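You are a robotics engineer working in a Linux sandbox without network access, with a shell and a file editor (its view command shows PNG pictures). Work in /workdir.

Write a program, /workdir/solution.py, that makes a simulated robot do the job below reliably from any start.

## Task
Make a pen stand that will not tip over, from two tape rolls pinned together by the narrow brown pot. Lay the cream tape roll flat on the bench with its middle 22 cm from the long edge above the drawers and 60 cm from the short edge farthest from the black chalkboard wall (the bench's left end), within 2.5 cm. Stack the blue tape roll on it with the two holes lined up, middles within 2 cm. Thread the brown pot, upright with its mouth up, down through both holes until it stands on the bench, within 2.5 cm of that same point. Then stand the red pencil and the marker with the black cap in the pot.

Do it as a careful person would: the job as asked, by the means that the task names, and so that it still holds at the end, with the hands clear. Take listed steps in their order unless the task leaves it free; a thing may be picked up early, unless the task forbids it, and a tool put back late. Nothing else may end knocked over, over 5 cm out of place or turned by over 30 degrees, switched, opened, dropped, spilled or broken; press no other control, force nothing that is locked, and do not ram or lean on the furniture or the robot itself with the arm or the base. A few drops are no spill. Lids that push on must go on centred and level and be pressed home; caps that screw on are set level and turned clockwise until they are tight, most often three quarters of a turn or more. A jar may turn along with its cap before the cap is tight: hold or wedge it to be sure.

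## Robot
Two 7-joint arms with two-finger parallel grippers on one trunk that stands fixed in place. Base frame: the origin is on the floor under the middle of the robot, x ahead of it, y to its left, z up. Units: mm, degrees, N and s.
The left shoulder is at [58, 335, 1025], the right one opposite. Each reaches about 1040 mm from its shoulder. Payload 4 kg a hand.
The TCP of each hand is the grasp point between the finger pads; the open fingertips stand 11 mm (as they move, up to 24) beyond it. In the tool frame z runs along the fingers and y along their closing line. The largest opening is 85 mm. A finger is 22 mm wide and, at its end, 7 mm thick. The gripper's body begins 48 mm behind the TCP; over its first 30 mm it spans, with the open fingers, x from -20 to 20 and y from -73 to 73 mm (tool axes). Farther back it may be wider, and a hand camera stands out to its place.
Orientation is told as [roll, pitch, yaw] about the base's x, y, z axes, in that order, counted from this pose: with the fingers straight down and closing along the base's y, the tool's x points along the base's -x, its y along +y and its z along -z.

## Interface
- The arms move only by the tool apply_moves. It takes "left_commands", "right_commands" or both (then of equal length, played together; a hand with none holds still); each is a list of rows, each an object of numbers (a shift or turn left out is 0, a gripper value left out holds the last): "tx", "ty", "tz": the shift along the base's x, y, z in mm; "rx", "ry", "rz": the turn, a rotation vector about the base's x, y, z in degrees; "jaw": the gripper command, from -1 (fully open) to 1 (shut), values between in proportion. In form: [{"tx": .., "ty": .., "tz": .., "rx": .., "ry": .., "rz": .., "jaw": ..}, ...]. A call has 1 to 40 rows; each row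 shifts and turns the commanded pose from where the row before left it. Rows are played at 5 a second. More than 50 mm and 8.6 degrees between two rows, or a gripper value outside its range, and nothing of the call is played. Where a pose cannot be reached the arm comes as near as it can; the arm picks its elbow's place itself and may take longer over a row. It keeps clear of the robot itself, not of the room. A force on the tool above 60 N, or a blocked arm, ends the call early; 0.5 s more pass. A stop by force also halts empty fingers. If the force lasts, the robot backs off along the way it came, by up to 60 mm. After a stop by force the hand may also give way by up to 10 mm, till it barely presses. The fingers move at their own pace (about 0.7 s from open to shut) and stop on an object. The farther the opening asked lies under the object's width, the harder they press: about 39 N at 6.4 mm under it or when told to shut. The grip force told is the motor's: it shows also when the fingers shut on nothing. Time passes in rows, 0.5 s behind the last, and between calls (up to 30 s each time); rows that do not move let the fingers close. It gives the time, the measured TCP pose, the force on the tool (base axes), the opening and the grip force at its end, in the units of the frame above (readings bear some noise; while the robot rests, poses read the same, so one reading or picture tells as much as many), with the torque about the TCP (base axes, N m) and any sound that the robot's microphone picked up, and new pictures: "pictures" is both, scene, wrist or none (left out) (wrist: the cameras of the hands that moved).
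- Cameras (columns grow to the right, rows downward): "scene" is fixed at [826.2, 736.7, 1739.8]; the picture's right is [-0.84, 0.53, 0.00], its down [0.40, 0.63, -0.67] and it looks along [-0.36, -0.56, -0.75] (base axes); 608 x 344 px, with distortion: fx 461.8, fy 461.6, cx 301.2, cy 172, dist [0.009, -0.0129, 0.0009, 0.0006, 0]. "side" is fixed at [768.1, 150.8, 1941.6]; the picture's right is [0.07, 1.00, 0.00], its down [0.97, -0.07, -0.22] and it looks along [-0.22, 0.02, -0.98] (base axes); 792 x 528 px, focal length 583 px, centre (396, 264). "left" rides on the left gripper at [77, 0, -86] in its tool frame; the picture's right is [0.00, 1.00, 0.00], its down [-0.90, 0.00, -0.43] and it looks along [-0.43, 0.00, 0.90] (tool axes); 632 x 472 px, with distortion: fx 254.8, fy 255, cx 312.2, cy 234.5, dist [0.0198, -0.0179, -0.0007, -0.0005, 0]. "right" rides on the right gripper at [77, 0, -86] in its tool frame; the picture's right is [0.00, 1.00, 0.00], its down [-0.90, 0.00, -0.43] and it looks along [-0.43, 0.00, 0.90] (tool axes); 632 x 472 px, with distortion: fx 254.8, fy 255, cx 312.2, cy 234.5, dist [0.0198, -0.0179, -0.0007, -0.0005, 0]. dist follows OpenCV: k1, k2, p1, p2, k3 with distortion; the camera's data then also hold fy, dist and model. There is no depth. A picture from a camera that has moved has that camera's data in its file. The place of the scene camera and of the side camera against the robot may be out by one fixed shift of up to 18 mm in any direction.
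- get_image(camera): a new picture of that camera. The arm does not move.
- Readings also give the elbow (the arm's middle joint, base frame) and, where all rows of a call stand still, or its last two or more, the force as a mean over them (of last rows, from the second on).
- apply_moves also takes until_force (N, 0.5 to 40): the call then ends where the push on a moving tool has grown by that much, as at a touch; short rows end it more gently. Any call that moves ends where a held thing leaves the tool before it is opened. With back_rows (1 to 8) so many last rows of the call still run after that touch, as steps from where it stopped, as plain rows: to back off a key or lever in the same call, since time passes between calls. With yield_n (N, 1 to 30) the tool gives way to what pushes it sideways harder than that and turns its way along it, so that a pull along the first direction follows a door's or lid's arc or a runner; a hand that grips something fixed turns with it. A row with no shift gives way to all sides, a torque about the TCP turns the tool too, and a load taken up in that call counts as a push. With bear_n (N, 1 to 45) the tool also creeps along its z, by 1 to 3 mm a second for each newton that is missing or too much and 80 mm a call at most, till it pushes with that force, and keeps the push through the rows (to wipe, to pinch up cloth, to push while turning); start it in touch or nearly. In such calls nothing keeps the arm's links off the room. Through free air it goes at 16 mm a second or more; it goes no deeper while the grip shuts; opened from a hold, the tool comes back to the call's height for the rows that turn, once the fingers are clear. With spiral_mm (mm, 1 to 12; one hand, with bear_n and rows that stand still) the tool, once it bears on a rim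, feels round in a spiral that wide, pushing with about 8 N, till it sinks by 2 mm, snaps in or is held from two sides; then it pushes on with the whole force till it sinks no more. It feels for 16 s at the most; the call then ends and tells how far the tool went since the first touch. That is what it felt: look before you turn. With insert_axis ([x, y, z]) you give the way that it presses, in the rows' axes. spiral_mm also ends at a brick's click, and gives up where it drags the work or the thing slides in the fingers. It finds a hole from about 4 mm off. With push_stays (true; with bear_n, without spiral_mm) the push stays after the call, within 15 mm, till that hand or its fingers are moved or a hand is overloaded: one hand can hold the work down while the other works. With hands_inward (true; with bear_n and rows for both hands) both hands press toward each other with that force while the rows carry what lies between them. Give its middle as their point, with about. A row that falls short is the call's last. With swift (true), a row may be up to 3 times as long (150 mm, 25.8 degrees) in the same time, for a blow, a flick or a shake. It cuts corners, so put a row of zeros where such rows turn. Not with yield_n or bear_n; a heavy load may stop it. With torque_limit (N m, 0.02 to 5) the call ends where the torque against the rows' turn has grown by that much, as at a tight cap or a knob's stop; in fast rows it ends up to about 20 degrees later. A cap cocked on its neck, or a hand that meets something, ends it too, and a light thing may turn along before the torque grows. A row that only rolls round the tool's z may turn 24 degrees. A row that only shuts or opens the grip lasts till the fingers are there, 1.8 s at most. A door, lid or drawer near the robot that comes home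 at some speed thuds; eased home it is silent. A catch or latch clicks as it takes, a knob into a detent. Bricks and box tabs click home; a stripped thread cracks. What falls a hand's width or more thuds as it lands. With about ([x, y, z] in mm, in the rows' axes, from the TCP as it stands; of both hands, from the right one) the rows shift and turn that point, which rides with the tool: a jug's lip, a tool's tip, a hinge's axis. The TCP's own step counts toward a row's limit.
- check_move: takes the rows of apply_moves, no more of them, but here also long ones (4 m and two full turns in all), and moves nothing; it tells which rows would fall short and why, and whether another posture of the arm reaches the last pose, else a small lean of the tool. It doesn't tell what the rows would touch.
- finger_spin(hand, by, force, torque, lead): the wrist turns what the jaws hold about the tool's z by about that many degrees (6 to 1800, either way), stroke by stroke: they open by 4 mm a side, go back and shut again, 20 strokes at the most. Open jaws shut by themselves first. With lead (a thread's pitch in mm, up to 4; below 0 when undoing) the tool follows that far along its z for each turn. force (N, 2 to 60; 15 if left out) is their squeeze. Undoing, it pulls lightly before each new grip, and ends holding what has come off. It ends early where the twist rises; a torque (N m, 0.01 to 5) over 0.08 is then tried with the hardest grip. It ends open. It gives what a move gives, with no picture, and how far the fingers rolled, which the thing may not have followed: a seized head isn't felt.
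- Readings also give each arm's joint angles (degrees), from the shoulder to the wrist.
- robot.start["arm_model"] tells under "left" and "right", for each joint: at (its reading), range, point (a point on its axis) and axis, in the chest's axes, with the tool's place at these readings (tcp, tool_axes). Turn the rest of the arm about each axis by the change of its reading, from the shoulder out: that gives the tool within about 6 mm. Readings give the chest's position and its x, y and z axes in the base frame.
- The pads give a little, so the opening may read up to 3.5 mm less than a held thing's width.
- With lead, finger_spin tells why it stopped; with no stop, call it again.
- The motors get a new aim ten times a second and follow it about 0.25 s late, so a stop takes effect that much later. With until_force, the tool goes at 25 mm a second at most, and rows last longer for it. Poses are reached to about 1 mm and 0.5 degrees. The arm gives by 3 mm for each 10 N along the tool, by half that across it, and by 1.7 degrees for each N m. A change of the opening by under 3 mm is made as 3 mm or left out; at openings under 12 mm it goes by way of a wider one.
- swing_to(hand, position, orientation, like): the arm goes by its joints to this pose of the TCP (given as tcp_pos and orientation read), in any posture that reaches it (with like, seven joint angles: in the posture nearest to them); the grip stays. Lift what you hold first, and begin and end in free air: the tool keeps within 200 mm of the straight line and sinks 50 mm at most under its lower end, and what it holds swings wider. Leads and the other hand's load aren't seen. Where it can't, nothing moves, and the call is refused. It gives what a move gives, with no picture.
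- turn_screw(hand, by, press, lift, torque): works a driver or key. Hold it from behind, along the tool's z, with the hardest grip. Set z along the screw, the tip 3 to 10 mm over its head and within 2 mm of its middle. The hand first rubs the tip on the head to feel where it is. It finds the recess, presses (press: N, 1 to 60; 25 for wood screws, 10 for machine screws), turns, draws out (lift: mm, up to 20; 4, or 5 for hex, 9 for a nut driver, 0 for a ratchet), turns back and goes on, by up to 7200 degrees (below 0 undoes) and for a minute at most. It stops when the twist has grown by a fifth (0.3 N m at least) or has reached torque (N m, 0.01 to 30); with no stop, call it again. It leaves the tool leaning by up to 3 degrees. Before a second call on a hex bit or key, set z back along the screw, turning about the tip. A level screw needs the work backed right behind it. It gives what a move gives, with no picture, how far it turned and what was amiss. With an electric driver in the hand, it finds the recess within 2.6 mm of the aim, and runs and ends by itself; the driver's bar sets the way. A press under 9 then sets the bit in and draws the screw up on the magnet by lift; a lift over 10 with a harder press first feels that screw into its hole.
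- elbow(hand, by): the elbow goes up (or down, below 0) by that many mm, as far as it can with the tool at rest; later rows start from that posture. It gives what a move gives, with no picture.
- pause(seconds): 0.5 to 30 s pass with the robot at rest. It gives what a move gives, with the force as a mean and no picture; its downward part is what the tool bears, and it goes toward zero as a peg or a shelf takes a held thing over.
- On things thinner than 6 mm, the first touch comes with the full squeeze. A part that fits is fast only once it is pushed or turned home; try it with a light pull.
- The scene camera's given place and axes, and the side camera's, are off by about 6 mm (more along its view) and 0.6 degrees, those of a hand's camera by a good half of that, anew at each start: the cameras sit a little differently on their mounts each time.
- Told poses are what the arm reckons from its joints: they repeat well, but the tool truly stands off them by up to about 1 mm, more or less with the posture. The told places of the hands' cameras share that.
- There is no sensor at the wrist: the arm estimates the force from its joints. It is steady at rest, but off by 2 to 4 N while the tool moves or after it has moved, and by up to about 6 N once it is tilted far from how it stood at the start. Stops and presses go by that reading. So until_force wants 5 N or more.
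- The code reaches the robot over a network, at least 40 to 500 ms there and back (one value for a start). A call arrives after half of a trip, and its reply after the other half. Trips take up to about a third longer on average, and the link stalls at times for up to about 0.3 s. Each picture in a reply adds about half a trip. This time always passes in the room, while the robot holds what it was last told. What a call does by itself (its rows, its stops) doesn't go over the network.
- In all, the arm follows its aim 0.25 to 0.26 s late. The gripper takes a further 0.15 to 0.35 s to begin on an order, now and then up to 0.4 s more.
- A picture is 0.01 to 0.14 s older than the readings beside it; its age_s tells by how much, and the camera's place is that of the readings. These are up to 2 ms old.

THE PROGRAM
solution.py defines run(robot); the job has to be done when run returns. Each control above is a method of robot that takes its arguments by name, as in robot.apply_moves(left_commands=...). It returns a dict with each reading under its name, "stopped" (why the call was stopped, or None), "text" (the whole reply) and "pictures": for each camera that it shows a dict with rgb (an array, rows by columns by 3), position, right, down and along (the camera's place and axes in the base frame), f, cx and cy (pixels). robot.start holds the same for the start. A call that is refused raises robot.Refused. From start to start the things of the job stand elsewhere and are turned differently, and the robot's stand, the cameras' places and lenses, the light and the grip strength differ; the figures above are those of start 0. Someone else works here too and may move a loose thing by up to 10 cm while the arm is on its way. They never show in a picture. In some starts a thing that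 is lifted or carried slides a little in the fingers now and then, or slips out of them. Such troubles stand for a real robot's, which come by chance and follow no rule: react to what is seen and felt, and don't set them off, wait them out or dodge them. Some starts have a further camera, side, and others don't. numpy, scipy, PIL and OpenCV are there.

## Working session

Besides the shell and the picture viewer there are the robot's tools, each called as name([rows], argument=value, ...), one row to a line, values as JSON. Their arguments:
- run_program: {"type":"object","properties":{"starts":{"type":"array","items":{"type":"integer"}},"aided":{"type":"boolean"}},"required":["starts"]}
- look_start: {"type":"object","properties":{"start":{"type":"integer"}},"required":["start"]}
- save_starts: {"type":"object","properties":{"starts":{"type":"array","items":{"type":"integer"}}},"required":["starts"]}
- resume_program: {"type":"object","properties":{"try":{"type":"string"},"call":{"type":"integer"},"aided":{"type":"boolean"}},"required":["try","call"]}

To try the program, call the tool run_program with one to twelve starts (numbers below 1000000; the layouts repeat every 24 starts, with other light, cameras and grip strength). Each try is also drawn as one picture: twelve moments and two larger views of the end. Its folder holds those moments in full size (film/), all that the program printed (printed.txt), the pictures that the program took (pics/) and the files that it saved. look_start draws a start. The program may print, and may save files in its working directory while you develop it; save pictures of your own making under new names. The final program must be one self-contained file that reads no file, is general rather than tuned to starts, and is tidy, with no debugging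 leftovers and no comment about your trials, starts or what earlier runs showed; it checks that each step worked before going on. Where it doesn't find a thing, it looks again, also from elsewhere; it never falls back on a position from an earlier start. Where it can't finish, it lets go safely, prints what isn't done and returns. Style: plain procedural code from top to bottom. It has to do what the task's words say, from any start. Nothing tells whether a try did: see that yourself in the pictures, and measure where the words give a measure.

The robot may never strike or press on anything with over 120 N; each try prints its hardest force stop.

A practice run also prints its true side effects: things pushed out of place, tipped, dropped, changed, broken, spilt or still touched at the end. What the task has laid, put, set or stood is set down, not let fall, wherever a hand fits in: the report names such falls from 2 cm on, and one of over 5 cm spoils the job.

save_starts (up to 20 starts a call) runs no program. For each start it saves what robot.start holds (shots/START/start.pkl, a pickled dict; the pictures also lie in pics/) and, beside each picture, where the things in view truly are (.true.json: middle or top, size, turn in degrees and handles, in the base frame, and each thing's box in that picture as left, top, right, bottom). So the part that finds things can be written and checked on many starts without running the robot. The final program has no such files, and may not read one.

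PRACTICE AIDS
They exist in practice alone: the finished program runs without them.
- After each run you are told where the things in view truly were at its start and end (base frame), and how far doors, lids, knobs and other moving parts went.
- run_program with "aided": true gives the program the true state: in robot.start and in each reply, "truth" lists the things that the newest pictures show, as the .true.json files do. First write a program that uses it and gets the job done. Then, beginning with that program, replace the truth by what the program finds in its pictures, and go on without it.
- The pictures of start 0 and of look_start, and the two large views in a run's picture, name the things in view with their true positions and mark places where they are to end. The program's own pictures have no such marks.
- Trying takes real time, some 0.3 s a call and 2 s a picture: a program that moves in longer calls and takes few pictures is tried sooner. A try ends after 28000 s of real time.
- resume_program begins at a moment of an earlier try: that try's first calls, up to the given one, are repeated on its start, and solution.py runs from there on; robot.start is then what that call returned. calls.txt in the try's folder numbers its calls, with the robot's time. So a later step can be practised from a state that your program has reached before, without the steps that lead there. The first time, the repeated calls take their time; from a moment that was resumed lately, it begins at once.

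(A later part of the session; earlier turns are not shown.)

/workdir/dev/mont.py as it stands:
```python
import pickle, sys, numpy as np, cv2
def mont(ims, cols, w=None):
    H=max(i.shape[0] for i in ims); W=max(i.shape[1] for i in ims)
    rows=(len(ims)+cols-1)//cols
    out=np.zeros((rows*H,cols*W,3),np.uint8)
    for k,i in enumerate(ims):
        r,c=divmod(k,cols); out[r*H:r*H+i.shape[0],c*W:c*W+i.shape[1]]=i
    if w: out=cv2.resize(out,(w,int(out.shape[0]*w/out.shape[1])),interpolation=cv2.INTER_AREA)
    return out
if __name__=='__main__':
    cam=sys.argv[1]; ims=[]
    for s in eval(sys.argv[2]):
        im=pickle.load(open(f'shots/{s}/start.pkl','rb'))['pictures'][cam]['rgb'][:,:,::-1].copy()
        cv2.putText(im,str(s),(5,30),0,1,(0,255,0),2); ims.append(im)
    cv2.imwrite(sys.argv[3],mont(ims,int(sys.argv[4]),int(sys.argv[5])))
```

```bash
cd /workdir; sed -n 420,1000p dev/main.py
```

```text
    """
    centre, axis = pose
    pivot = centre if pivot is None else pivot
    spread = np.array(spread, float)
    free = spread > 0
    depths = [depth_image(cell, view, name) for view in views]

    def poses(offsets):
        moves = np.zeros((len(offsets), 6))
        moves[:, free] = offsets * spread[free]
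        turns = Rotation.from_rotvec(np.radians(moves[:, 3:] @ basis.T))
        return pivot + turns.apply(centre - pivot) + moves[:, :3] @ basis.T, turns.apply(axis)

    def match(offsets, margin):
        contrast, seen, whole = np.moveaxis(
            [outline_contrast(v, depth, name, *poses(offsets), margin) for v, depth in zip(views, depths)], 1, 0)
        return contrast.sum(0) / (seen.sum(0) + 0.12 * whole.min(0) + 1)

    mean, covariance = np.zeros(free.sum()), np.eye(free.sum())
    for margin in (6, 6, 5, 4, 3, 2.5, 2.5, 2.5, 2.5):
        offsets = cell.random.multivariate_normal(mean, covariance, 60 * free.sum())
        best = offsets[np.argsort(match(offsets, margin) - 0.004 * (offsets ** 2).sum(1))[-5 * free.sum():]]
        mean, covariance = best.mean(0), 1.3 * np.cov(best.T) + 0.08 * covariance
    centres, axes = poses(mean[None])
    return match(mean[None], 2.5)[0], (centres[0], axes[0])


def fit_resting(cell, views, name, pose):
    """Fit a thing that may have slid and turned, but has kept its height and its lean."""
    return fit(cell, views, name, pose, (8, 8, 0, 0, 0, 0 if pose[1][2] == 1 else 4))


def fit_in_pot(cell, views, name, pose):
    """Fit a pen of which little more than the part above the pot's rim shows."""
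    return fit(cell, views, name, pose, (8, 8, 4, 6, 6, 0), pivot=pose[0] + 30 * pose[1])


def resting_guesses(cell, views, name, support, allowed=True):
    """The few allowed places where the views, laid flat, look most like a thing resting at this height."""
    ticks = np.arange(-24, 25) * GRID
    patch = plane(ticks, ticks, 0)
    shapes = []
    if name not in PENS:
        radius = apart(patch, 0)
        disc = (radius < RADIUS[name]) & (radius >= (TAPE_INNER_RADIUS if name in ROLLS else 0))
        shapes.append((LENGTH[name], LENGTH[name] / 2, {None: disc}))
    if name not in ROLLS:
        radius = (RADIUS[name] + FOOT_RADIUS[name]) / 2
        bars = {h: (np.abs(patch @ level(h)) < COLOURED_LENGTH[name] / 2) & (np.abs(patch @ level(h + 90)) < radius)
                for h in range(0, 180, 15 if name == POT else 4)}
        shapes.append((radius, radius, bars))
    guesses = []
    for face_height, centre_height, masks in shapes:
        points = plane(GRID_X, GRID_Y, support + face_height)
        flat = np.nan_to_num(mean_seen([sample(likeness(v, name), project(v, points)) for v in views]))
        responses = []
        for mask in masks.values():
            rim = ndimage.binary_dilation(mask, iterations=3) & ~mask
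            responses.append(cv2.filter2D(flat.astype(np.float32), -1, mask / mask.sum() - rim / rim.sum()))
        strength = np.max(responses, 0) * allowed
        for _ in range(3):
            peak = np.unravel_index(np.argmax(strength), strength.shape)
            heading = list(masks)[np.argmax([response[peak] for response in responses])]
            centre = points[peak] + (centre_height - face_height) * UP
            guesses.append((centre, UP if heading is None else level(heading)))
            strength[apart(points, centre) < 45] = 0
    return guesses


def right_way_round(cell, views, name, pose):
    """Make an axis point up, or for a lying thing to the marker's dark cap or the pot's wider end."""
    centre, axis = pose
    if stands(pose):
        return centre, axis * np.sign(axis[2])
    if name == POT:
        return best_of(fit_resting(cell, views, name, (centre, s * axis)) for s in (1, -1))[1]
    if name == MARKER:
        ends = centre + np.outer((1, -1), np.arange(36, 62, 2))[..., None] * axis
        light = mean_seen(np.hstack([sample(v["colour"], project(v, ends))[..., 2] for v in views]).T)
        return centre, -axis if light[0] > light[1] else axis
    return pose


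def best_of(fits):
    return max(fits, key=lambda found: found[0], default=(0.0, None))


def locate(cell, views, name):
    """Find a thing: first where it was last seen, then all over the bench and on top of the other things."""
    known, score, pose = cell.pose.pop(name, None), 0.0, None
    if name in PENS and POT in cell.pose and (known is None or stands(known)):
        floor = cell.pose[POT][0] - (LENGTH[POT] / 2 - POT_FLOOR) * UP
        leans = [UP] + [unit(UP + 0.25 * level(heading)) for heading in range(0, 360, 60)]
        guesses = [(floor + lean * LENGTH[name] / 2, lean) for lean in leans] + ([known] if known else [])
        score, pose = best_of(fit_in_pot(cell, views, name, guess) for guess in guesses)
    elif known:
        score, pose = fit_resting(cell, views, name, known)

    others = height_map(cell)
    for support in (0, 25, 50):
        allowed = on_bench(cell, plane(GRID_X, GRID_Y, 0)) & (widened(others, 50) > support - 5)
        if allowed.any() and (score < 1.4 * SEEN[name] or support == 0 and known is None):
            guesses = resting_guesses(cell, views, name, cell.goal[2] + support, allowed)
            found = best_of(fit_resting(cell, views, name, guess) for guess in guesses)
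            if found[0] > score + 0.05:
                score, pose = found

    # Only what meets another thing can lie askew
    if pose and others[grid_index(surface(name, pose))].max() > 0:
        askew = fit(cell, views, name, pose, (8, 8, 9, 9, 9, 4))
        if askew[0] > score + 0.12 and surface(name, askew[1])[:, 2].min() > cell.goal[2] - 8:
            score, pose = askew
    if score > SEEN[name]:
        cell.pose[name] = right_way_round(cell, views, name, pose)
    return score


def locate_all(cell, views, names):
    """Find things. The blue roll hides the cream one when it lies on it, and shows that by its height."""
    for name in sorted(names, key=lambda name: name != BLUE):
        blue = cell.pose.get(BLUE)
        if name == CREAM and blue and blue[0][2] > cell.goal[2] + LENGTH[CREAM] + 5 and blue[1][2] > 0.98:
            if CREAM not in cell.pose or apart(blue[0], cell.pose[CREAM][0]) > RADIUS[CREAM]:
                cell.pose[CREAM] = np.array([*blue[0][:2], cell.goal[2] + LENGTH[CREAM] / 2]), UP
        else:
            locate(cell, views, name)


def bench_height(cell, views):
    """The height of the bench, to within a few mm, from the blue roll that lies on it."""
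    score, pose = best_of(fit(cell, views, BLUE, resting_guesses(cell, views, BLUE, height)[0], (8, 8, 14, 0, 0, 0))
                          for height in cell.goal[2] + np.arange(-90, 91, 30))
    if score < SEEN[BLUE]:
        raise Setback(f"the {BLUE} is not to be seen")
    return pose[0][2] - LENGTH[BLUE] / 2


# ---------------------------------------------------------------- moving the arms

def radial(cell, hand, point):
    """The heading from a shoulder to a point."""
    return bearing(point - cell.shoulder[hand])


def jaw(opening):
    return float(1 - 2 * opening / FULL_OPENING)


def play(cell, hand, rows, **options):
    """Play rows with one hand and check its load; tells whether the rows ended early."""
    for first in range(0, len(rows), 40):
        cell.now = cell.robot.apply_moves(**{hand + "_commands": rows[first:first + 40]}, **options)
        if cell.load and abs(jaw_width(cell, cell.load.hand) - GRIP_WIDTH[cell.load.name]) > 5.5:
            name, cell.load = cell.load.name, None
            cell.pose.pop(name, None)
            raise Setback(f"the {name} is not between the fingers")
        if cell.now["stopped"]:
            return True
    return False


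def set_jaws(cell, hand, opening):
    play(cell, hand, [{"jaw": jaw(opening)}])


def follow(cell, hand, path, step, opening=None, **options):
    """Lead a hand through waypoints (x, y, z, heading, tilt, bank), of which the first is its present pose."""
    change = np.diff(path, axis=0)
    effort = np.maximum(np.linalg.norm(change[:, :3], axis=1) / step, np.linalg.norm(change[:, 3:], axis=1) / 6.5)
    marks = np.concatenate([[0], np.cumsum(effort + 1e-6)])
    ticks = np.linspace(0, marks[-1], int(marks[-1]) + 2)
    stops = np.column_stack([np.interp(ticks, marks, column) for column in path.T])
    turns = frame(*stops[:, 3:].T)
    spins = np.degrees(Rotation.from_matrix(turns[1:] @ turns[:-1].transpose(0, 2, 1)).as_rotvec())
    rows = [dict(zip(("tx", "ty", "tz", "rx", "ry", "rz"), row))
            for row in np.hstack([np.diff(stops[:, :3], axis=0), spins]).tolist()]
    if opening is not None:
        rows[len(rows) * 2 // 3]["jaw"] = jaw(opening)
    return play(cell, hand, rows, **options)


def slide(cell, hand, position, turn=None, step=20.0, **options):
    """Move a hand along a straight line; tells whether it was stopped on the way."""
    start, start_turn = tool_pose(cell, hand)
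    before = np.array(attitude(start_turn))
    after = before if turn is None else before + wrap(attitude(turn) - before)
    return follow(cell, hand, np.array([[*start, *before], [*position, *after]]), step, **options)


def miss(cell, hand, position, turn):
    """How far a hand is off a pose, counting a degree like 2 mm."""
    at, axes = tool_pose(cell, hand)
    return np.linalg.norm(at - position) + 2 * np.degrees(Rotation.from_matrix(axes @ turn.T).magnitude())


def travel(cell, hand, position, turn, opening=None):
    """Move a hand and its load to a pose, rising as much as the things on the way call for."""
    start, start_turn = tool_pose(cell, hand)
    before, after = np.array(attitude(start_turn)), np.array(attitude(turn))
    share = np.linspace(0, 1, 61)[:, None]
    positions = start + share * (position - start)
    radials = radial(cell, hand, positions)

    # Headings count from the arm's plane, so that the wrist never winds through its end stop
    wound = -SIDE[hand] * cell.now[hand + "_joint angles"][6]
    wound = wound if abs(wound) > 100 else 0.0
    before[0], after[0] = wound + wrap(before[0] - radials[0] - wound), wrap(after[0] - radials[-1])
    # The hand swings out of that plane only while it points down, where the wrist is well bent
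    early, late = ramp(share, 0, 0.6), ramp(share, 0.4, 1)
    timing = np.hstack([early, late, early] if after[1] > before[1] else [late, early, late])
    attitudes = before + timing * (after - before) + radials[:, None] * [1, 0, 0]

    load = cell.load if cell.load and cell.load.hand == hand else None
    points = hand_points(max(jaw_width(cell, hand), opening or 0))
    if load:
        points = np.vstack([points, surface(load.name, load.pose, 6.0)])
    heights = widened(np.maximum(height_map(cell, load and load.name), np.minimum(cell.clutter, 45)), 16)
    swept = positions[:, None] + points @ frame(*attitudes.T).transpose(0, 2, 1)
    needed = np.maximum(0, 15 - headroom(cell, heights, swept))
    lift = (needed - 400 * np.abs(share - share.T)).max(1)
    path = np.hstack([positions, attitudes])
    path = np.vstack([path[0], path + lift[:, None] * [0, 0, 1, 0, 0, 0], path[-1]])

    if follow(cell, hand, path, 25.0 if load else 40.0, opening):
        raise Setback(f"the {hand} arm was stopped on its way")
    if 3 < miss(cell, hand, position, turn) < 40:
        slide(cell, hand, position, turn)
    if miss(cell, hand, position, turn) > 12:
        raise Setback(f"the {hand} hand did not get where it should")


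def go_to_lookout(cell, hand, lookout):
    ahead, outward, up, tilt = lookout
    position = cell.shoulder[hand] + [ahead, SIDE[hand] * outward, up]
    turn = frame(radial(cell, hand, position), tilt)
    if miss(cell, hand, position, turn) > 6 or jaw_width(cell, hand) < 80:
        travel(cell, hand, position, turn, FULL_OPENING)
    if np.abs(np.array(cell.now[hand + "_joint angles"])[[2, 4]]).max() > 30:
        cell.now = cell.robot.swing_to(hand=hand, position=cell.now[hand + "_tcp_pos"],
                                       orientation=cell.now[hand + "_orientation"], like=EASY_POSTURE)


def look_from(cell, lookout):
    """Views of the bench from both hands; the hand that is farther from its place goes first."""
    for hand in sorted(HANDS, key=lambda h: tool_pose(cell, h)[0][2]):
        go_to_lookout(cell, hand, lookout)
    return look(cell, *HANDS)


def feel_for_support(cell, hand, position, depth):
    """Lower a hand through a position till it bears; gives the height above that position, or None."""
    stopped = (slide(cell, hand, position + 8 * UP, step=10.0, until_force=8)
               or slide(cell, hand, position - depth * UP, step=2.5, until_force=6))
    return tool_pose(cell, hand)[0][2] - position[2] if stopped else None


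def rise(cell, hand, height, opening=None):
    start, turn = tool_pose(cell, hand)
    follow(cell, hand, np.array([[*(start + h * UP), *attitude(turn)] for h in (0, height)]), 15.0, opening)


# ---------------------------------------------------------------- choosing how to hold a thing

def strain(cell, hand, position, turn):
    """What a tool pose costs the arm: nothing when it is at ease, infinitely much when it can't get there."""
    to_wrist = position - WRIST_TO_TCP * turn[:, 2] - cell.shoulder[hand]
    stretch, along = np.linalg.norm(to_wrist), unit(to_wrist)
    if not 255 < stretch < 724 or turn[2, 2] > 0.2 or abs(turn[2, 1]) > 0.55:
        return np.inf
    cos = (stretch ** 2 + FOREARM ** 2 - UPPER_ARM ** 2) / (2 * stretch * FOREARM)
    forearm = cos * along - np.sqrt(1 - cos ** 2) * unit(UP - along[2] * along)
    heading, tilt, _ = attitude(turn)
    swing = abs(wrap(heading - radial(cell, hand, position)))
    if angle_between(forearm, turn[:, 2]) > 112 or swing > 150:
        return np.inf
    return 40 * ramp(stretch, 670, 724) + swing * (0.1 + 0.5 * ramp(tilt, 10, 40))


def obstacles(cell, without):
    """Height maps, each with the cost of reaching into it."""
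    things = height_map(cell, without)
    return [(things, np.inf), (widened(things, 4), 60), (widened(things, 10), 25), (widened(things, 18), 10),
            (widened(cell.clutter, 4), 50)]


def crowding(cell, maps, points):
    return sum(cost for heights, cost in maps if headroom(cell, heights, points) < 0)


def grips(name):
    """Ways to hold a thing, each with a cost.

    A grip is the angle between the fingers and the thing's downward axis, the place of the TCP
    (toward the fingers' side of approach, across, along the axis), and the opening.
    """
    if name in ROLLS:
        for angle, side in product((10, 20, 30, 40, 50), (1, -1)):
            sin, cos = np.sin(np.radians(angle)), np.cos(np.radians(angle))
            yield 0.4 * angle, angle, (-14 * sin, 47 * side, 24 * cos + 11 * sin - 8.5), 46.0
    elif name == POT:
        for angle in (30, 40, 50, 60, 70, 80, 110, 125, 140):
            along = 35 if angle < 90 else -20
            yield 0.2 * angle, angle, (-3, 0, along), FULL_OPENING
            yield 0.2 * angle + 30, angle, (-10, 0, along), 72.0
    else:
        opening, along = 2 * RADIUS[name] + 24, LENGTH[name] / 2 - (25 if name == PENCIL else 16)
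        for angle in (90, 105, 120):
            sin, cos = np.sin(np.radians(angle)), np.cos(np.radians(angle))
            yield angle - 90, angle, (RADIUS[name] - 1.5 - fingertip(opening) * sin + 11 * cos, 0, along), opening


def choose_grasp(cell, name):
    """The least costly grasp; it is direct if the thing can be stood up in it."""
    centre, axis = cell.pose[name]
    upright = stands(cell.pose[name])
    maps, best = obstacles(cell, name), None
    spins = range(-140, 141, 20) if upright else (0, 14, -14, 27, -27) if name == POT else (0,)
    for hand, sign, (cost, angle, offset, opening) in product(HANDS, (1,) if upright else (1, -1), grips(name)):
        direct = angle <= 90 and (sign == 1 or name == PENCIL)
        inward = level(radial(cell, hand, centre)) if upright else -UP
        across = unit(np.cross(sign * axis, inward))
        basis = np.column_stack([np.cross(across, sign * axis), across, sign * axis])
        points = hand_points(opening)
        for spin in spins:
            spun = basis @ Rotation.from_euler("z", spin, degrees=True).as_matrix()
            position, turn = centre + spun @ offset, spun @ frame(0.0, float(angle))
            back = unit(UP - turn[:, 2])
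            total = (cost + (0 if direct else 200) - 0.08 * SIDE[hand] * (position[1] - cell.goal[1])
                     + cell.random.uniform(0, 8 * min(cell.setbacks, 4))
                     + max(strain(cell, hand, position + d * back, turn) for d in (0, FAR_OFF)))
            if total < (best.cost if best else np.inf):
                total += max(crowding(cell, maps, position + d * back + points @ turn.T) for d in (0, 25))
            if total < (best.cost if best else np.inf):
                held = (centre - position) @ turn, (sign if name == PENCIL else 1) * axis @ turn
                best = SimpleNamespace(name=name, hand=hand, position=position, turn=turn, back=back,
                                       opening=opening, pose=held, direct=direct, cost=total)
    if not best:
        raise Setback(f"no hand can get at the {name}")
    return best


def choose_release(cell, centre, axis):
    """The least costly tool pose that puts the load at a centre, along an axis or, without one, lying any way."""
    load = cell.load
    turn = tool_pose(cell, load.hand)[1]
    held = turn @ load.pose[1]
    flat = level(attitude(turn)[0] if abs(held[2]) > 0.7 else bearing(held))
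    turn = turn_onto(held, flat if axis is None else UP) @ turn
    maps, points, options = obstacles(cell, load.name), hand_points(load.opening), []
    for swing in range(-135, 136, 15):
        spin = radial(cell, load.hand, centre) + swing - attitude(turn)[0]
        spun = Rotation.from_euler("z", spin, degrees=True).as_matrix() @ turn
        spun = spun if axis is None else turn_onto(UP, axis) @ spun
        position = centre - spun @ load.pose[0]
        pressing = crowding(cell, maps, position + 3 * UP + points @ spun.T)
        options.append((strain(cell, load.hand, position, spun) + min(pressing, 300), position, spun))
    cost, position, spun = min(options, key=lambda option: option[0])
    if cost >= 300 and not (load.name in PENS and axis is not None and cost < np.inf and spun[2, 2] < 0.15):
        raise Setback(f"the hand has no room to put the {load.name} down")
    return position, spun


# ---------------------------------------------------------------- the job

def in_place(cell, name):
    """Whether a thing and all that it rests on are seen where they belong."""
    below = STEPS[:min(STEPS.index(name), 3)]
    if name not in cell.pose or below and not in_place(cell, below[-1]):
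        return False
    centre, axis = cell.pose[name]
    height = centre[2] - cell.goal[2]
    if name in PENS:
        if not stands(cell.pose[name]):
            return False
        at_rim = centre + axis * (LENGTH[POT] - height) / axis[2]
        foot = height - axis[2] * LENGTH[name] / 2
        return apart(at_rim, cell.pose[POT][0]) < RADIUS[POT] and foot < POT_FLOOR + 18
    rest = LENGTH[name] / 2 + (LENGTH[CREAM] if name == BLUE else 0)
    if angle_between(axis, UP) > 10 or abs(height - rest) > 10:
        return False
    if name == POT:
        return apart(centre, cell.goal) < 19 and all(apart(centre, cell.pose[roll][0]) < 18 for roll in ROLLS)
    cream, blue = cell.pose[CREAM][0], cell.pose.get(BLUE, (cell.goal,))[0]
    pinned = POT in cell.pose and stands(cell.pose[POT]) and apart(blue, cell.pose[POT][0]) < 18
    if blue[2] > cream[2] + 8 and apart(blue, cream) < 2 * RADIUS[CREAM]:
        return apart(blue, cream) < (16 if pinned else 10) and apart(cream, cell.goal) < 18
    return name == CREAM and apart(cream, cell.goal) < 10


def seat(cell, name):
    """The pose in which a thing belongs, given those that are already there."""
    if name not in PENS:
        under = [cell.pose[roll][0] for roll in STEPS[:STEPS.index(name)]] or [cell.goal]
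        height = LENGTH[name] / 2 + (LENGTH[CREAM] if name == BLUE else 0)
        return np.array([*np.mean(under, 0)[:2], cell.goal[2] + height]), UP
    floor = np.array([*cell.pose[POT][0][:2], cell.goal[2] + POT_FLOOR])
    other = PENS[1 - PENS.index(name)]
    if in_place(cell, other):
        spots = plane(np.arange(-14, 15), np.arange(-14, 15), 0).reshape(-1, 3)
        room = np.minimum(off_footprint(other, cell.pose[other], floor + spots), POT_FLOOR_RADIUS + 2 - apart(spots, 0))
        foot, axis = floor + spots[np.argmax(room)], UP
    else:
        # The first pen leans away from the robot, which leaves the near half of the pot to the second
        foot, axis = floor + 6 * level(0), unit(UP + 0.09 * level(0))
    return foot + axis * LENGTH[name] / 2, axis


def in_the_way(cell, name):
    """The topmost thing of a later step that lies on a thing or in its place, or None."""
    for other in reversed(STEPS[STEPS.index(name) + 1:]):
        if other in cell.pose and not in_place(cell, other):
            points = surface(other, cell.pose[other], 4.0)
            place = seat(cell, name)
            on_top = (off_footprint(name, cell.pose[name], points) < -3) & (points[:, 2] > cell.pose[name][0][2] + 3)
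            in_seat = (off_footprint(name, place, points) < 6) & (points[:, 2] > place[0][2] - LENGTH[name] / 2 + 3)
            if on_top.any() or in_seat.any():
                return other
    return None


def measure_bench(cell):
    """Find the bench's edges by sight and its height by a light touch on a bare spot."""
    views = [view for lookout in LOOKOUTS[:2 + cell.setbacks] for view in look_from(cell, lookout)]
    cell.pose = {}
    cell.goal[2] = bench_height(cell, views)
    measure_edges(cell, views)
    locate_all(cell, views, STEPS)
    map_clutter(cell, views)

    hand, opening = "right", 30.0
    position = free_spot(cell, hand, 110) + fingertip(opening) * UP
    travel(cell, hand, position + 40 * UP, frame(radial(cell, hand, position), 0.0), opening)
    error = feel_for_support(cell, hand, position, 18)
    rise(cell, hand, 60)
    if error is None or error > 18:
        raise Setback("the bench is not felt where it is seen")
    cell.goal[2] += error
    cell.pose = {name: (centre + error * UP, axis) for name, (centre, axis) in cell.pose.items()}
    measure_edges(cell, views)


def survey(cell):
    """Find all things anew, looking from further places as long as one is missing; end at rest."""
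    views, missing = [], STEPS
    for lookout in LOOKOUTS:
        if missing:
            views += look_from(cell, lookout)
            locate_all(cell, views, missing)
            missing = [name for name in STEPS if name not in cell.pose]
    map_clutter(cell, views)
    for hand in HANDS:
        go_to_lookout(cell, hand, LOOKOUTS[0])


def keep_aim(cell, grasp, tolerance):
    """Look at the thing to be gripped and correct the grasp; the thing must not have moved."""
    old_centre, old_axis = cell.pose[grasp.name]
    score, (centre, axis) = fit_resting(cell, look(cell, grasp.hand), grasp.name, (old_centre, old_axis))
    twist = turn_onto(old_axis, axis)
    position = centre + twist @ (grasp.position - old_centre)
    shift = position - grasp.position
    if grasp.name in PENS:
        shift -= 0.7 * (shift @ axis) * axis
    if score < 0.8 * SEEN[grasp.name] or np.linalg.norm(shift) > tolerance:
        raise Setback(f"the {grasp.name} has moved")
    cell.pose[grasp.name] = centre, axis
    grasp.position, grasp.turn = position, twist @ grasp.turn


def pick_up(cell, grasp):
    """Close in on a thing in stages, looking at each, and grip it."""
    hand, name = grasp.hand, grasp.name
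    travel(cell, hand, grasp.position + FAR_OFF * grasp.back, grasp.turn, grasp.opening)
    keep_aim(cell, grasp, 14)
    blocked = slide(cell, hand, grasp.position + NEAR_BY * grasp.back, grasp.turn)
    keep_aim(cell, grasp, 6)
    blocked = blocked or slide(cell, hand, grasp.position + 35 * grasp.back, grasp.turn)
    if name in PENS and cell.pose[name][0][2] < cell.goal[2] + RADIUS[name] + 2:
        # A pen on the bench is so low that the fingertips feel for the bench and back off a hair
        height = None if blocked else feel_for_support(cell, hand, grasp.position, 9)
        if height is None or height > 4:
            raise Setback(f"the fingers did not get down beside the {name}")
        rise(cell, hand, 2.5)
    elif blocked or slide(cell, hand, grasp.position, step=10.0, until_force=10):
        raise Setback(f"the fingers met something near the {name}")
    keep_aim(cell, grasp, 7)
    cell.load = grasp
    set_jaws(cell, hand, 0.0)


def measure_load(cell, views):
    """See how the load lies in the fingers, where it can slide and swing on the pads."""
    load = cell.load
    position, turn = tool_pose(cell, load.hand)
    pose = position + turn @ load.pose[0], turn @ load.pose[1]
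    score, seen = fit(cell, views, load.name, pose, (7, 2, 5, 2, 8, 2), turn, position)
    centre, axis = cell.pose[load.name] = seen if score > SEEN[load.name] else pose
    load.pose = (centre - position) @ turn, axis @ turn


def measure_stand(cell, views):
    """See afresh where the part of the stand is that the load is to go on or into."""
    part = {BLUE: CREAM, POT: BLUE, PENCIL: POT, MARKER: POT}.get(cell.load.name)
    if part:
        score, pose = fit_resting(cell, views, part, cell.pose[part])
        if score > 0.6 * SEEN[part]:
            cell.pose[part] = pose
        elif part != CREAM:
            raise Setback(f"the {part} is not where it was")


def set_down(cell, at_stand):
    """Carry the load to its seat or to a free spot, and lower it till it bears at the right height."""
    load = cell.load
    hand, name = load.hand, load.name
    upright = name in ROLLS or name == POT and load.direct
    spot = free_spot(cell, hand, max(RADIUS[name], LENGTH[name] / 2) + 50, name)
    aside = (spot + LENGTH[name] / 2 * UP, UP) if upright else (spot + FOOT_RADIUS[name] * UP, None)
    hover = (HOVER[name] if at_stand else 25.0) * UP
    for attempt in range(5):
        position, turn = choose_release(cell, *(seat(cell, name) if at_stand else aside))
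        travel(cell, hand, position + hover, turn)
        if at_stand and attempt == 0:
            heading = radial(cell, OTHER[hand], cell.goal)
            travel(cell, OTHER[hand], cell.goal - 200 * level(heading) + 260 * UP, frame(heading, 60.0))
        views = look(cell, *HANDS)
        measure_load(cell, views)
        if at_stand:
            measure_stand(cell, views)
        centre, axis = seat(cell, name) if at_stand else aside
        position, turn = choose_release(cell, centre, axis)
        if miss(cell, hand, position + hover, turn) > 18:
            continue
        slide(cell, hand, position + hover, turn)
        height = feel_for_support(cell, hand, position, 16)
        if height is not None and height < (14 if name in PENS else 9):
            cell.pose[name] = centre, turn @ load.pose[1] if axis is None else axis
            cell.load = None
            return
        slide(cell, hand, position + hover, step=15.0)
    raise Setback(f"the {name} does not come to rest where it should")


def let_go(cell, grasp):
    """Put down what is still held, on a free spot or else right below; open the fingers and lift them clear."""
    try:
        if cell.load:
            set_down(cell, at_stand=False)
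    finally:
        if cell.load:
            cell.load = None
            cell.pose.pop(grasp.name, None)
            position = tool_pose(cell, grasp.hand)[0]
            feel_for_support(cell, grasp.hand, np.array([*position[:2], cell.goal[2] + 15]), 0)
        set_jaws(cell, grasp.hand, max(grasp.opening - 6, 30.0) if grasp.name in ROLLS else grasp.opening)
        rise(cell, grasp.hand, 70)


def do_step(cell, name):
    """Bring a thing to its seat. What is in its way, or can't be stood up from where it lies, goes aside first."""
    obstacle = in_the_way(cell, name)
    grasp = choose_grasp(cell, obstacle or name)
    try:
        pick_up(cell, grasp)
        if grasp.direct and not obstacle:
            set_down(cell, at_stand=True)
    finally:
        let_go(cell, grasp)


def new_cell(robot):
    """All that the robot knows; the stand's place begins as a point in front of it, till the bench is measured."""
    chest = np.array(robot.start["chest position"], float)
    return SimpleNamespace(
        robot=robot, now=robot.start, random=np.random.default_rng(0), mount={}, pose={}, load=None, setbacks=0,
        shoulder={hand: chest + [SHOULDER_AHEAD, SIDE[hand] * SHOULDER_ASIDE, 0] for hand in HANDS},
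        goal=chest + [660, 0, -180], edges=(), clutter=np.zeros((len(GRID_X), len(GRID_Y))))


def run(robot):
    cell = new_cell(robot)
```

```bash
cd /workdir; sed -n 1000,1020p dev/main.py; cat dev/wrap.py; cat dev/t9.py dev/show.py dev/logs.py; ls runs; cut -c1-200 runs/009_start17/dbg.txt | tail -70
```

```text
    cell = new_cell(robot)
    measured, undone = False, STEPS
    for rounds_left in reversed(range(MAX_ROUNDS)):
        try:
            if not measured:
                measure_bench(cell)
                measured = True
            survey(cell)
            undone = [name for name in STEPS if not in_place(cell, name)]
            if not undone or not rounds_left or cell.setbacks >= MAX_SETBACKS:
                break
            # A pen that is lost does not hold up the other one
            found = [name for name in undone if name in cell.pose and (name == undone[0] or undone[0] in PENS)]
            if not found:
                raise Setback(f"the {undone[0]} is not to be seen")
            do_step(cell, found[0])
        except (Setback, robot.Refused) as reason:
            print(f"Setback: {reason}")
            cell.setbacks += 1
    print("Not in place: " + ", ".join(undone) if undone else "The pen stand is built and both pens stand in it.")


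# ---- development wrapper (not part of the final program)
import pickle as _pickle, traceback as _traceback
_LOG = []
class _Spy:
    def __init__(self, robot):
        self._r = robot; self.start = robot.start; self.Refused = robot.Refused
        self._now = robot.start
        _LOG.append(("start", robot.start))
    def __getattr__(self, name):
        def call(**kw):
            r = getattr(self._r, name)(**kw)
            if "left_tcp_pos" in r: self._now = r
            else: r["readings"] = {k: v for k, v in self._now.items() if k not in ("pictures", "truth")}
            stack = [f.name for f in _traceback.extract_stack()[:-1]]
            stack = stack[stack.index("_run") + 1:] if "_run" in stack else stack[-4:]
            r["args"] = kw; r["call"] = name
            _LOG.append(("/".join(stack), r))
            return r
        return call
_DBG = open("dbg.txt", "w")
def _say(*a):
    print(len(_LOG) - 1, *a, file=_DBG, flush=True)
def _f(v, n=1):
    return "[" + " ".join(f"{x:.{n}f}" for x in v) + "]"
def _truth_near(name, centre):
    kind = {CREAM: "masking tape", BLUE: "masking tape", POT: "brush pot", PENCIL: "pencil", MARKER: "marker"}[name]
    out = []
    for _, r in _LOG[::-1][:2]:
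        tr = r.get("truth") or []
        tr = tr["things"] if isinstance(tr, dict) else tr
        out += [t for t in tr if t["name"] == kind and "centre" in t]
    if not out: return ""
    t = min(out, key=lambda t: np.linalg.norm(t["centre"] - centre))
    return "err " + _f(centre - t["centre"]) + f" truetilt {t.get('tilt')}"
def _hook(fname, after):
    f = globals()[fname]
    def g(*a, **k):
        r = f(*a, **k); after(r, *a, **k); return r
    g.__name__ = fname; globals()[fname] = g
def _a_fit(r, cell, views, name, *a, **k):
    who = [f.name for f in _traceback.extract_stack()]
    for w in ("keep_aim", "measure_load", "measure_stand"):
        if w in who: _say("   ", w, name, f"{r[0]:.2f}", _f(r[1][0]), _f(r[1][1], 2), "moved", _f(r[1][0] - a[0][0]), f"{angle_between(r[1][1], a[0][1]):.1f}", _truth_near(name, r[1][0]))
_hook("fit", _a_fit)
_hook("locate", lambda r, cell, views, name: _say("locate", name, f"{r:.2f}", *((_f(cell.pose[name][0]), _f(cell.pose[name][1], 2), _truth_near(name, cell.pose[name][0])) if name in cell.pose else ("MISSING",))))
_hook("measure_edges", lambda r, cell, views: _say("goal", _f(cell.goal), [round(float(bearing(n)), 1) for n, _ in cell.edges], {k: _f(v) for k, v in cell.mount.items()}))
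_hook("choose_grasp", lambda r, cell, name: _say("GRASP", name, r.hand, _f(r.position), _f(attitude(r.turn), 0), "direct", r.direct, f"cost {r.cost:.0f}"))
_hook("feel_for_support", lambda r, cell, hand, *a: _say("    touch", r if r is None else f"{r:.1f}", _f(attitude(tool_pose(cell, hand)[1]), 0), _f(cell.now[hand + "_joint angles"], 0)))
_print = print
def print(*a, **k):
    if "file" not in k: _say("PRINT", *a)
    _print(*a, **k)
_inner = run
def _run(robot): _inner(robot)
def run(robot):
    try: _run(_Spy(robot))
    finally: _pickle.dump(_LOG, open("log.pkl", "wb"))
import sys; sys.path.insert(0,'dev')
import main as M
from main import *
from logs import *
from show import *
from mont import mont
ims=[]
for d,idx in (('runs/008_start17',(49,50,58,59)),('runs/008_start18',(58,59,67,68))):
    L=pickle.load(open(d+'/log.pkl','rb'))
    cell=new_cell(SimpleNamespace(start=L[0][1])); cell.goal=bench(L).astype(float)
    for k,(t,r) in enumerate(L[1:],1):
        if r['call']=='get_image' and (k<6 or k in idx):
            cell.now=r['readings']; c=r['args']['camera']; v=make_view(cell,c,r['pictures'][c])
            if k in idx: ims.append(crop(M,v,CREAM,[(cell.goal+12.5*UP,UP)],120,4,1.0))
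cv2.imwrite('dev/m1.png',mont(ims,2,1920))
import sys; sys.path.insert(0,'dev')
import numpy as np, cv2
def draw(M, v, name, pose, im, col=(0,255,0), k=1, off=(0,0)):
    c,a=pose; e1=M.unit(np.cross(a,[.3,.5,.8])); e2=np.cross(a,e1)
    t=np.linspace(0,2*np.pi,28,endpoint=False)
    for h in (-1,1):
        P=c+h*a*M.LENGTH[name]/2+M.RADIUS[name]*(np.cos(t)[:,None]*e1+np.sin(t)[:,None]*e2)
        for u in M.project(v,P):
            cv2.circle(im,(int((u[0]+.5-off[0])*k),int((u[1]+.5-off[1])*k)),1,col,-1)
def crop(M,v,name,poses,size=200,k=2,gamma=0.7,both=True):
    u=M.project(v,poses[0][0]); x0=int(np.clip(u[0]-size/2,0,v['rgb'].shape[1]-size)); y0=int(np.clip(u[1]-size/2,0,v['rgb'].shape[0]-size))
    im=(255*(v['rgb'][y0:y0+size,x0:x0+size,::-1]/255)**gamma).astype(np.uint8)
    im=cv2.resize(im,None,fx=k,fy=k,interpolation=cv2.INTER_CUBIC)
    for p,col in zip(poses,[(0,255,0),(255,0,255),(255,255,0)]): draw(M,v,name,p,im,col,k,(x0,y0))
    if not both: return im
    m=M.likeness(v,name)[y0:y0+size,x0:x0+size]
    mm=np.dstack([np.nan_to_num(m*255,nan=90),np.nan_to_num(m*255),np.nan_to_num(m*255)]).astype(np.uint8)
    return np.hstack([im,cv2.resize(mm,None,fx=k,fy=k,interpolation=cv2.INTER_NEAREST)])
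import pickle, glob, numpy as np
def load(pattern='runs/00[456]_start*'):
    for d in sorted(glob.glob(pattern), key=lambda s:int(s.split('start')[1])):
        yield d, pickle.load(open(d+'/log.pkl','rb'))
def things(tr):
    return tr['things'] if isinstance(tr,dict) else tr
def bench(L):
    b=[t for t in things(L[0][1]['truth']) if t['name']=='packing bench'][0]['top']
    return np.array(b)+[-200,320,0]
003_start0
004_start0
005_start1
005_start2
005_start3
005_start4
005_start5
005_start6
006_start10
006_start11
006_start12
006_start13
006_start14
006_start15
006_start16
006_start7
006_start8
006_start9
007_start17
008_start17
008_start18
009_start17
009_start18
177     keep_aim marker 0.71 [532.6 -86.2 858.5] [0.01 1.00 0.00] moved [1.9 0.7 0.0] 1.9 err [0.6 -0.2 0.5] truetilt 90
179     keep_aim marker 0.70 [532.6 -91.7 858.5] [0.01 1.00 0.00] moved [-0.1 -5.5 0.0] 0.1 err [0.6 -5.7 0.5] truetilt 90
182     touch -1.7 [89 0 0] [43 48 11 66 -8 67 -121]
184     keep_aim marker 0.74 [533.7 -120.7 858.5] [-0.03 1.00 0.00] moved [1.2 -29.0 0.0] 2.7 err [1.7 -34.7 0.5] truetilt 90
186 PRINT Setback: the marker has moved
189 locate blue roll 0.84 [658.8 -4.0 887.5] [0.00 0.00 1.00] err [-0.2 -2.0 0.5] truetilt 0
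189 locate brown pot 0.56 [650.9 -3.3 897.8] [0.11 0.03 0.99] err [-5.1 -2.3 -2.2] truetilt 0
189 locate red pencil 0.68 [673.3 -3.7 929.4] [0.21 0.06 0.98] err [-2.7 -3.7 -8.6] truetilt 84
189 locate marker 0.63 [531.0 -88.2 858.5] [-0.02 1.00 0.00] err [-1.0 -2.2 0.5] truetilt 90
189 GRASP marker right [530.2 -35.2 873.7] [91 -0 0] direct True cost 16
191     keep_aim marker 0.75 [532.6 -84.6 858.5] [-0.00 1.00 0.00] moved [1.5 3.6 0.0] 0.7 err [0.6 1.4 0.5] truetilt 90
193     keep_aim marker 0.70 [532.4 -85.8 858.5] [0.01 1.00 0.00] moved [-0.2 -1.2 0.0] 0.6 err [0.4 0.2 0.5] truetilt 90
196     touch -1.5 [90 0 0] [21 44 -21 76 16 62 46]
198     keep_aim marker 0.69 [532.5 -118.6 858.5] [-0.03 1.00 0.00] moved [0.1 -32.8 0.0] 2.0 err [0.5 -32.6 0.5] truetilt 90
200 PRINT Setback: the marker has moved
203 locate blue roll 0.85 [659.1 -4.2 887.5] [0.00 0.00 1.00] err [0.1 -2.2 0.5] truetilt 0
203 locate brown pot 0.55 [652.0 -3.0 897.8] [0.11 0.03 0.99] err [-4.0 -2.0 -2.2] truetilt 0
203 locate red pencil 0.68 [673.2 -3.6 929.3] [0.21 0.06 0.97] err [-2.8 -3.6 -8.7] truetilt 84
203 locate marker 0.65 [530.9 -87.6 858.5] [-0.02 1.00 0.00] err [-1.1 -1.6 0.5] truetilt 90
203 GRASP marker left [529.7 -34.6 873.7] [91 -0 0] direct True cost 19
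205     keep_aim marker 0.70 [532.8 -85.8 858.5] [0.01 1.00 0.00] moved [1.9 1.7 0.0] 1.9 err [0.8 0.2 0.5] truetilt 90
207     keep_aim marker 0.70 [532.4 -92.0 858.5] [0.01 1.00 0.00] moved [-0.4 -6.1 0.0] 0.0 err [0.4 -6.0 0.5] truetilt 90
210     touch -1.8 [89 -0 0] [43 48 10 66 -8 67 -122]
212     keep_aim marker 0.72 [531.8 -119.8 858.5] [0.01 1.00 0.00] moved [-0.7 -27.9 0.0] 0.1 err [-0.2 -33.8 0.5] truetilt 90
214 PRINT Setback: the marker has moved
217 locate blue roll 0.84 [659.1 -3.9 887.5] [0.00 0.00 1.00] err [0.1 -1.9 0.5] truetilt 0
217 locate brown pot 0.58 [651.0 -3.2 897.8] [0.11 0.03 0.99] err [-5.0 -2.2 -2.2] truetilt 0
217 locate red pencil 0.68 [673.4 -3.4 929.3] [0.21 0.06 0.98] err [-2.6 -3.4 -8.7] truetilt 84
217 locate marker 0.65 [530.9 -87.3 858.5] [-0.02 1.00 0.00] err [-1.1 -1.3 0.5] truetilt 90
217 GRASP marker right [529.8 -34.3 873.7] [91 -0 0] direct True cost 10
219     keep_aim marker 0.75 [532.8 -83.7 858.5] [0.00 1.00 0.00] moved [1.9 3.6 0.0] 1.2 err [0.8 2.3 0.5] truetilt 90
221     keep_aim marker 0.71 [532.6 -97.6 858.5] [-0.01 1.00 0.00] moved [-0.3 -13.9 0.0] 0.3 err [0.6 -11.6 0.5] truetilt 90
224     touch -1.8 [90 -0 0] [20 44 -21 78 16 62 47]
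226     keep_aim marker 0.79 [532.3 -128.3 858.5] [-0.03 1.00 0.00] moved [-0.2 -30.7 0.0] 1.6 err [0.3 -42.3 0.5] truetilt 90
228 PRINT Setback: the marker has moved
231 locate blue roll 0.86 [659.0 -4.1 887.5] [0.00 0.00 1.00] err [0.0 -2.1 0.5] truetilt 0
231 locate brown pot 0.57 [651.2 -4.5 897.8] [0.11 0.03 0.99] err [-4.8 -3.5 -2.2] truetilt 0
231 locate red pencil 0.68 [673.6 -3.0 930.0] [0.21 0.04 0.98] err [-2.4 -3.0 -8.0] truetilt 84
231 locate marker 0.65 [531.2 -90.8 858.5] [-0.02 1.00 0.00] err [-0.8 -4.8 0.5] truetilt 90
231 GRASP marker right [530.2 -37.8 873.7] [91 -0 0] direct True cost 26
233     keep_aim marker 0.76 [532.2 -84.4 858.5] [-0.01 1.00 0.00] moved [1.0 6.3 0.0] 0.4 err [0.2 1.6 0.5] truetilt 90
235     keep_aim marker 0.70 [532.4 -85.6 858.5] [0.00 1.00 0.00] moved [0.2 -1.2 0.0] 0.8 err [0.4 0.4 0.5] truetilt 90
238     touch -1.5 [90 -0 0] [21 44 -20 76 16 62 46]
240     keep_aim marker 0.71 [532.1 -120.3 858.5] [-0.03 1.00 0.00] moved [-0.3 -34.7 0.0] 1.6 err [0.1 -34.3 0.5] truetilt 90
242 PRINT Setback: the marker has moved
245 locate blue roll 0.86 [658.9 -4.0 887.5] [0.00 0.00 1.00] err [-0.1 -2.0 0.5] truetilt 0
245 locate brown pot 0.57 [651.3 -3.6 897.8] [0.11 0.03 0.99] err [-4.7 -2.6 -2.2] truetilt 0
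245 locate red pencil 0.68 [673.1 -3.6 930.0] [0.22 0.06 0.97] err [-2.9 -3.6 -8.0] truetilt 84
245 locate marker 0.65 [531.1 -87.8 858.5] [-0.01 1.00 0.00] err [-0.9 -1.8 0.5] truetilt 90
245 GRASP marker right [530.4 -34.8 873.7] [91 -0 0] direct True cost 16
247     keep_aim marker 0.74 [532.4 -84.5 858.5] [-0.00 1.00 0.00] moved [1.4 3.3 0.0] 0.5 err [0.4 1.5 0.5] truetilt 90
249     keep_aim marker 0.70 [532.0 -84.6 858.5] [-0.01 1.00 0.00] moved [-0.4 -0.1 0.0] 0.5 err [0.0 1.4 0.5] truetilt 90
252     touch -1.7 [91 0 0] [21 44 -21 76 16 62 47]
254     keep_aim marker 0.65 [534.2 -114.6 858.5] [-0.07 1.00 0.00] moved [2.2 -30.1 0.0] 3.1 err [2.2 -28.6 0.5] truetilt 90
256 PRINT Setback: the marker has moved
259 locate blue roll 0.85 [658.8 -3.9 887.5] [0.00 0.00 1.00] err [-0.2 -1.9 0.5] truetilt 0
259 locate brown pot 0.56 [650.8 -3.6 897.8] [0.11 0.03 0.99] err [-5.2 -2.6 -2.2] truetilt 0
259 locate red pencil 0.68 [673.1 -3.5 929.3] [0.21 0.06 0.98] err [-2.9 -3.5 -8.7] truetilt 84
259 locate marker 0.65 [530.7 -87.4 858.5] [-0.03 1.00 0.00] err [-1.3 -1.4 0.5] truetilt 90
259 GRASP marker right [529.3 -34.5 873.7] [91 -0 0] direct True cost 13
261     keep_aim marker 0.75 [532.6 -84.8 858.5] [-0.00 1.00 0.00] moved [2.0 2.7 0.0] 1.4 err [0.6 1.2 0.5] truetilt 90
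263     keep_aim marker 0.70 [532.8 -85.0 858.5] [0.01 1.00 0.00] moved [0.2 -0.3 0.0] 0.7 err [0.8 1.0 0.5] truetilt 90
266     touch -1.6 [89 0 -0] [21 44 -20 76 16 62 46]
268     keep_aim marker 0.68 [531.7 -115.5 858.5] [-0.00 1.00 0.00] moved [-1.1 -30.5 0.0] 0.7 err [-0.3 -29.5 0.5] truetilt 90
270 PRINT Setback: the marker has moved
273 locate blue roll 0.84 [658.8 -4.2 887.5] [0.00 0.00 1.00] err [-0.2 -2.2 0.5] truetilt 0
273 locate brown pot 0.57 [650.9 -3.9 897.8] [0.11 0.04 0.99] err [-5.1 -2.9 -2.2] truetilt 0
273 locate red pencil 0.68 [673.2 -3.6 929.9] [0.21 0.06 0.98] err [-2.8 -3.6 -8.1] truetilt 84
273 locate marker 0.65 [530.7 -87.9 858.5] [-0.02 1.00 0.00] err [-1.3 -1.9 0.5] truetilt 90
273 PRINT Not in place: marker
```

```bash
cd /workdir; cut -c1-200 runs/009_start18/dbg.txt | grep -n -i marker | tail -60
```

```text
71:124     keep_aim marker 0.75 [582.7 -100.0 858.8] [0.02 1.00 0.00] moved [0.0 -13.4 0.0] 0.6 err [0.7 -14.0 0.8] truetilt 90
73:129     keep_aim marker 0.58 [582.5 -90.0 858.8] [-0.02 1.00 0.00] moved [-0.3 10.0 0.0] 1.8 err [0.5 -4.0 0.8] truetilt 90
74:134     measure_load marker 0.52 [709.4 14.2 1046.3] [0.08 0.02 1.00] moved [-6.1 -1.3 9.4] 4.9 err [-6.6 -1.8 -4.7] truetilt 0
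80:144 locate marker 0.45 [831.6 557.8 858.8] [1.00 -0.04 0.00] err [124.6 542.8 -60.2] truetilt 0
81:144 GRASP marker left [884.6 555.9 876.5] [-2 30 0] direct False cost 286
82:146     keep_aim marker 0.44 [834.6 562.3 858.8] [1.00 -0.03 0.00] moved [3.0 4.6 0.0] 0.5 err [127.6 547.3 -60.2] truetilt 0
83:148     keep_aim marker 0.11 [834.6 558.3 858.8] [1.00 -0.03 0.00] moved [-0.1 -4.0 0.0] 0.2 err [127.6 543.3 -60.2] truetilt 0
84:150 PRINT Setback: the marker has moved
88:153 locate marker 0.46 [834.3 557.8 858.8] [1.00 -0.04 0.00] err [127.3 542.8 -60.2] truetilt 0
89:153 GRASP marker left [887.2 555.8 876.5] [-2 30 0] direct False cost 292
90:155     keep_aim marker 0.43 [837.8 561.8 858.8] [1.00 -0.03 0.00] moved [3.5 4.0 0.0] 0.7 err [130.8 546.8 -60.2] truetilt 0
91:157     keep_aim marker 0.11 [841.7 558.1 858.8] [1.00 -0.00 0.00] moved [3.8 -3.7 0.0] 1.2 err [134.7 543.1 -60.2] truetilt 0
92:159 PRINT Setback: the marker has moved
96:162 locate marker 0.46 [834.1 558.1 858.8] [1.00 -0.04 0.00] err [127.1 543.1 -60.2] truetilt 0
97:162 GRASP marker left [887.1 556.2 876.5] [-2 30 0] direct False cost 291
98:164     keep_aim marker 0.44 [835.6 562.3 858.8] [1.00 -0.03 0.00] moved [1.5 4.2 0.0] 0.4 err [128.6 547.3 -60.2] truetilt 0
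99:166     keep_aim marker 0.12 [835.3 558.8 858.8] [1.00 0.00 0.00] moved [-0.3 -3.5 0.0] 1.7 err [128.3 543.8 -60.2] truetilt 0
100:168 PRINT Setback: the marker has moved
104:171 locate marker 0.46 [833.9 558.0 858.8] [1.00 -0.04 0.00] err [126.9 543.0 -60.2] truetilt 0
105:171 GRASP marker left [886.8 556.1 876.5] [-2 30 0] direct False cost 308
106:173     keep_aim marker 0.44 [838.7 562.0 858.8] [1.00 -0.03 0.00] moved [4.8 4.0 0.0] 0.3 err [131.7 547.0 -60.2] truetilt 0
107:175     keep_aim marker 0.12 [840.0 558.8 858.8] [1.00 -0.03 0.00] moved [1.3 -3.3 0.0] 0.1 err [133.0 543.8 -60.2] truetilt 0
108:177 PRINT Setback: the marker has moved
112:180 locate marker 0.45 [832.7 558.7 858.8] [1.00 -0.04 0.00] err [125.7 543.7 -60.2] truetilt 0
113:180 GRASP marker left [885.7 556.8 876.5] [-2 30 0] direct False cost 312
114:182     keep_aim marker 0.45 [834.3 562.3 858.8] [1.00 -0.03 0.00] moved [1.5 3.5 0.0] 0.6 err [127.3 547.3 -60.2] truetilt 0
115:184     keep_aim marker 0.11 [837.3 558.4 858.8] [1.00 -0.00 0.00] moved [3.0 -3.9 0.0] 1.3 err [130.3 543.4 -60.2] truetilt 0
116:186 PRINT Setback: the marker has moved
120:189 locate marker 0.46 [834.4 558.6 858.8] [1.00 -0.04 0.00] err [127.4 543.6 -60.2] truetilt 0
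121:189 GRASP marker left [887.4 556.6 876.5] [-2 30 0] direct False cost 304
122:191     keep_aim marker 0.44 [836.1 562.2 858.8] [1.00 -0.03 0.00] moved [1.7 3.6 0.0] 0.8 err [129.1 547.2 -60.2] truetilt 0
123:193     keep_aim marker 0.12 [835.9 558.5 858.8] [1.00 -0.03 0.00] moved [-0.2 -3.7 0.0] 0.3 err [128.9 543.5 -60.2] truetilt 0
124:195 PRINT Setback: the marker has moved
128:198 locate marker 0.46 [832.8 558.2 858.8] [1.00 -0.03 0.00] err [125.8 543.2 -60.2] truetilt 0
129:198 GRASP marker left [885.7 556.5 876.5] [-2 30 0] direct False cost 299
130:200     keep_aim marker 0.44 [835.5 562.2 858.8] [1.00 -0.03 0.00] moved [2.7 4.0 0.0] 0.4 err [128.5 547.2 -60.2] truetilt 0
131:202     keep_aim marker 0.11 [836.0 560.3 858.8] [1.00 -0.02 0.00] moved [0.5 -1.9 0.0] 0.1 err [129.0 545.3 -60.2] truetilt 0
132:204 PRINT Setback: the marker has moved
136:208 locate marker 0.44 [831.3 558.3 858.8] [1.00 -0.04 0.00] err [124.3 543.3 -60.2] truetilt 0
137:208 GRASP marker left [884.3 556.4 876.5] [-2 30 0] direct False cost 308
138:210     keep_aim marker 0.44 [836.7 562.1 858.8] [1.00 -0.03 0.00] moved [5.3 3.8 0.0] 0.5 err [129.7 547.1 -60.2] truetilt 0
139:212     keep_aim marker 0.12 [840.1 558.7 858.8] [1.00 -0.02 0.00] moved [3.4 -3.4 0.0] 0.2 err [133.1 543.7 -60.2] truetilt 0
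140:214 PRINT Setback: the marker has moved
144:217 locate marker 0.45 [831.9 558.1 858.8] [1.00 -0.03 0.00] err [124.9 543.1 -60.2] truetilt 0
145:217 GRASP marker left [884.9 556.4 876.5] [-2 30 0] direct False cost 289
146:219     keep_aim marker 0.44 [835.8 562.3 858.8] [1.00 -0.03 0.00] moved [3.9 4.2 0.0] 0.2 err [128.8 547.3 -60.2] truetilt 0
147:221     keep_aim marker 0.12 [839.8 558.6 858.8] [1.00 -0.01 0.00] moved [4.0 -3.7 0.0] 1.3 err [132.8 543.6 -60.2] truetilt 0
148:223 PRINT Setback: the marker has moved
152:226 locate marker 0.46 [834.2 558.1 858.8] [1.00 -0.03 0.00] err [127.2 543.1 -60.2] truetilt 0
153:226 GRASP marker left [887.2 556.3 876.5] [-2 30 0] direct False cost 284
154:228     keep_aim marker 0.44 [839.5 561.8 858.8] [1.00 -0.03 0.00] moved [5.3 3.7 0.0] 0.2 err [132.5 546.8 -60.2] truetilt 0
155:230     keep_aim marker 0.12 [840.0 558.3 858.8] [1.00 0.00 0.00] moved [0.5 -3.5 0.0] 1.7 err [133.0 543.3 -60.2] truetilt 0
156:232 PRINT Setback: the marker has moved
160:235 locate marker 0.46 [833.6 558.1 858.8] [1.00 -0.03 0.00] err [126.6 543.1 -60.2] truetilt 0
161:235 GRASP marker left [886.6 556.3 876.5] [-2 30 0] direct False cost 285
162:237     keep_aim marker 0.44 [834.7 562.1 858.8] [1.00 -0.03 0.00] moved [1.0 4.0 0.0] 0.5 err [127.7 547.1 -60.2] truetilt 0
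163:239     keep_aim marker 0.11 [836.2 558.9 858.8] [1.00 -0.01 0.00] moved [1.5 -3.2 0.0] 1.2 err [129.2 543.9 -60.2] truetilt 0
164:241 PRINT Setback: the marker has moved
168:245 locate marker 0.45 [832.2 558.3 858.8] [1.00 -0.03 0.00] err [125.2 543.3 -60.2] truetilt 0
169:245 PRINT Not in place: marker
```

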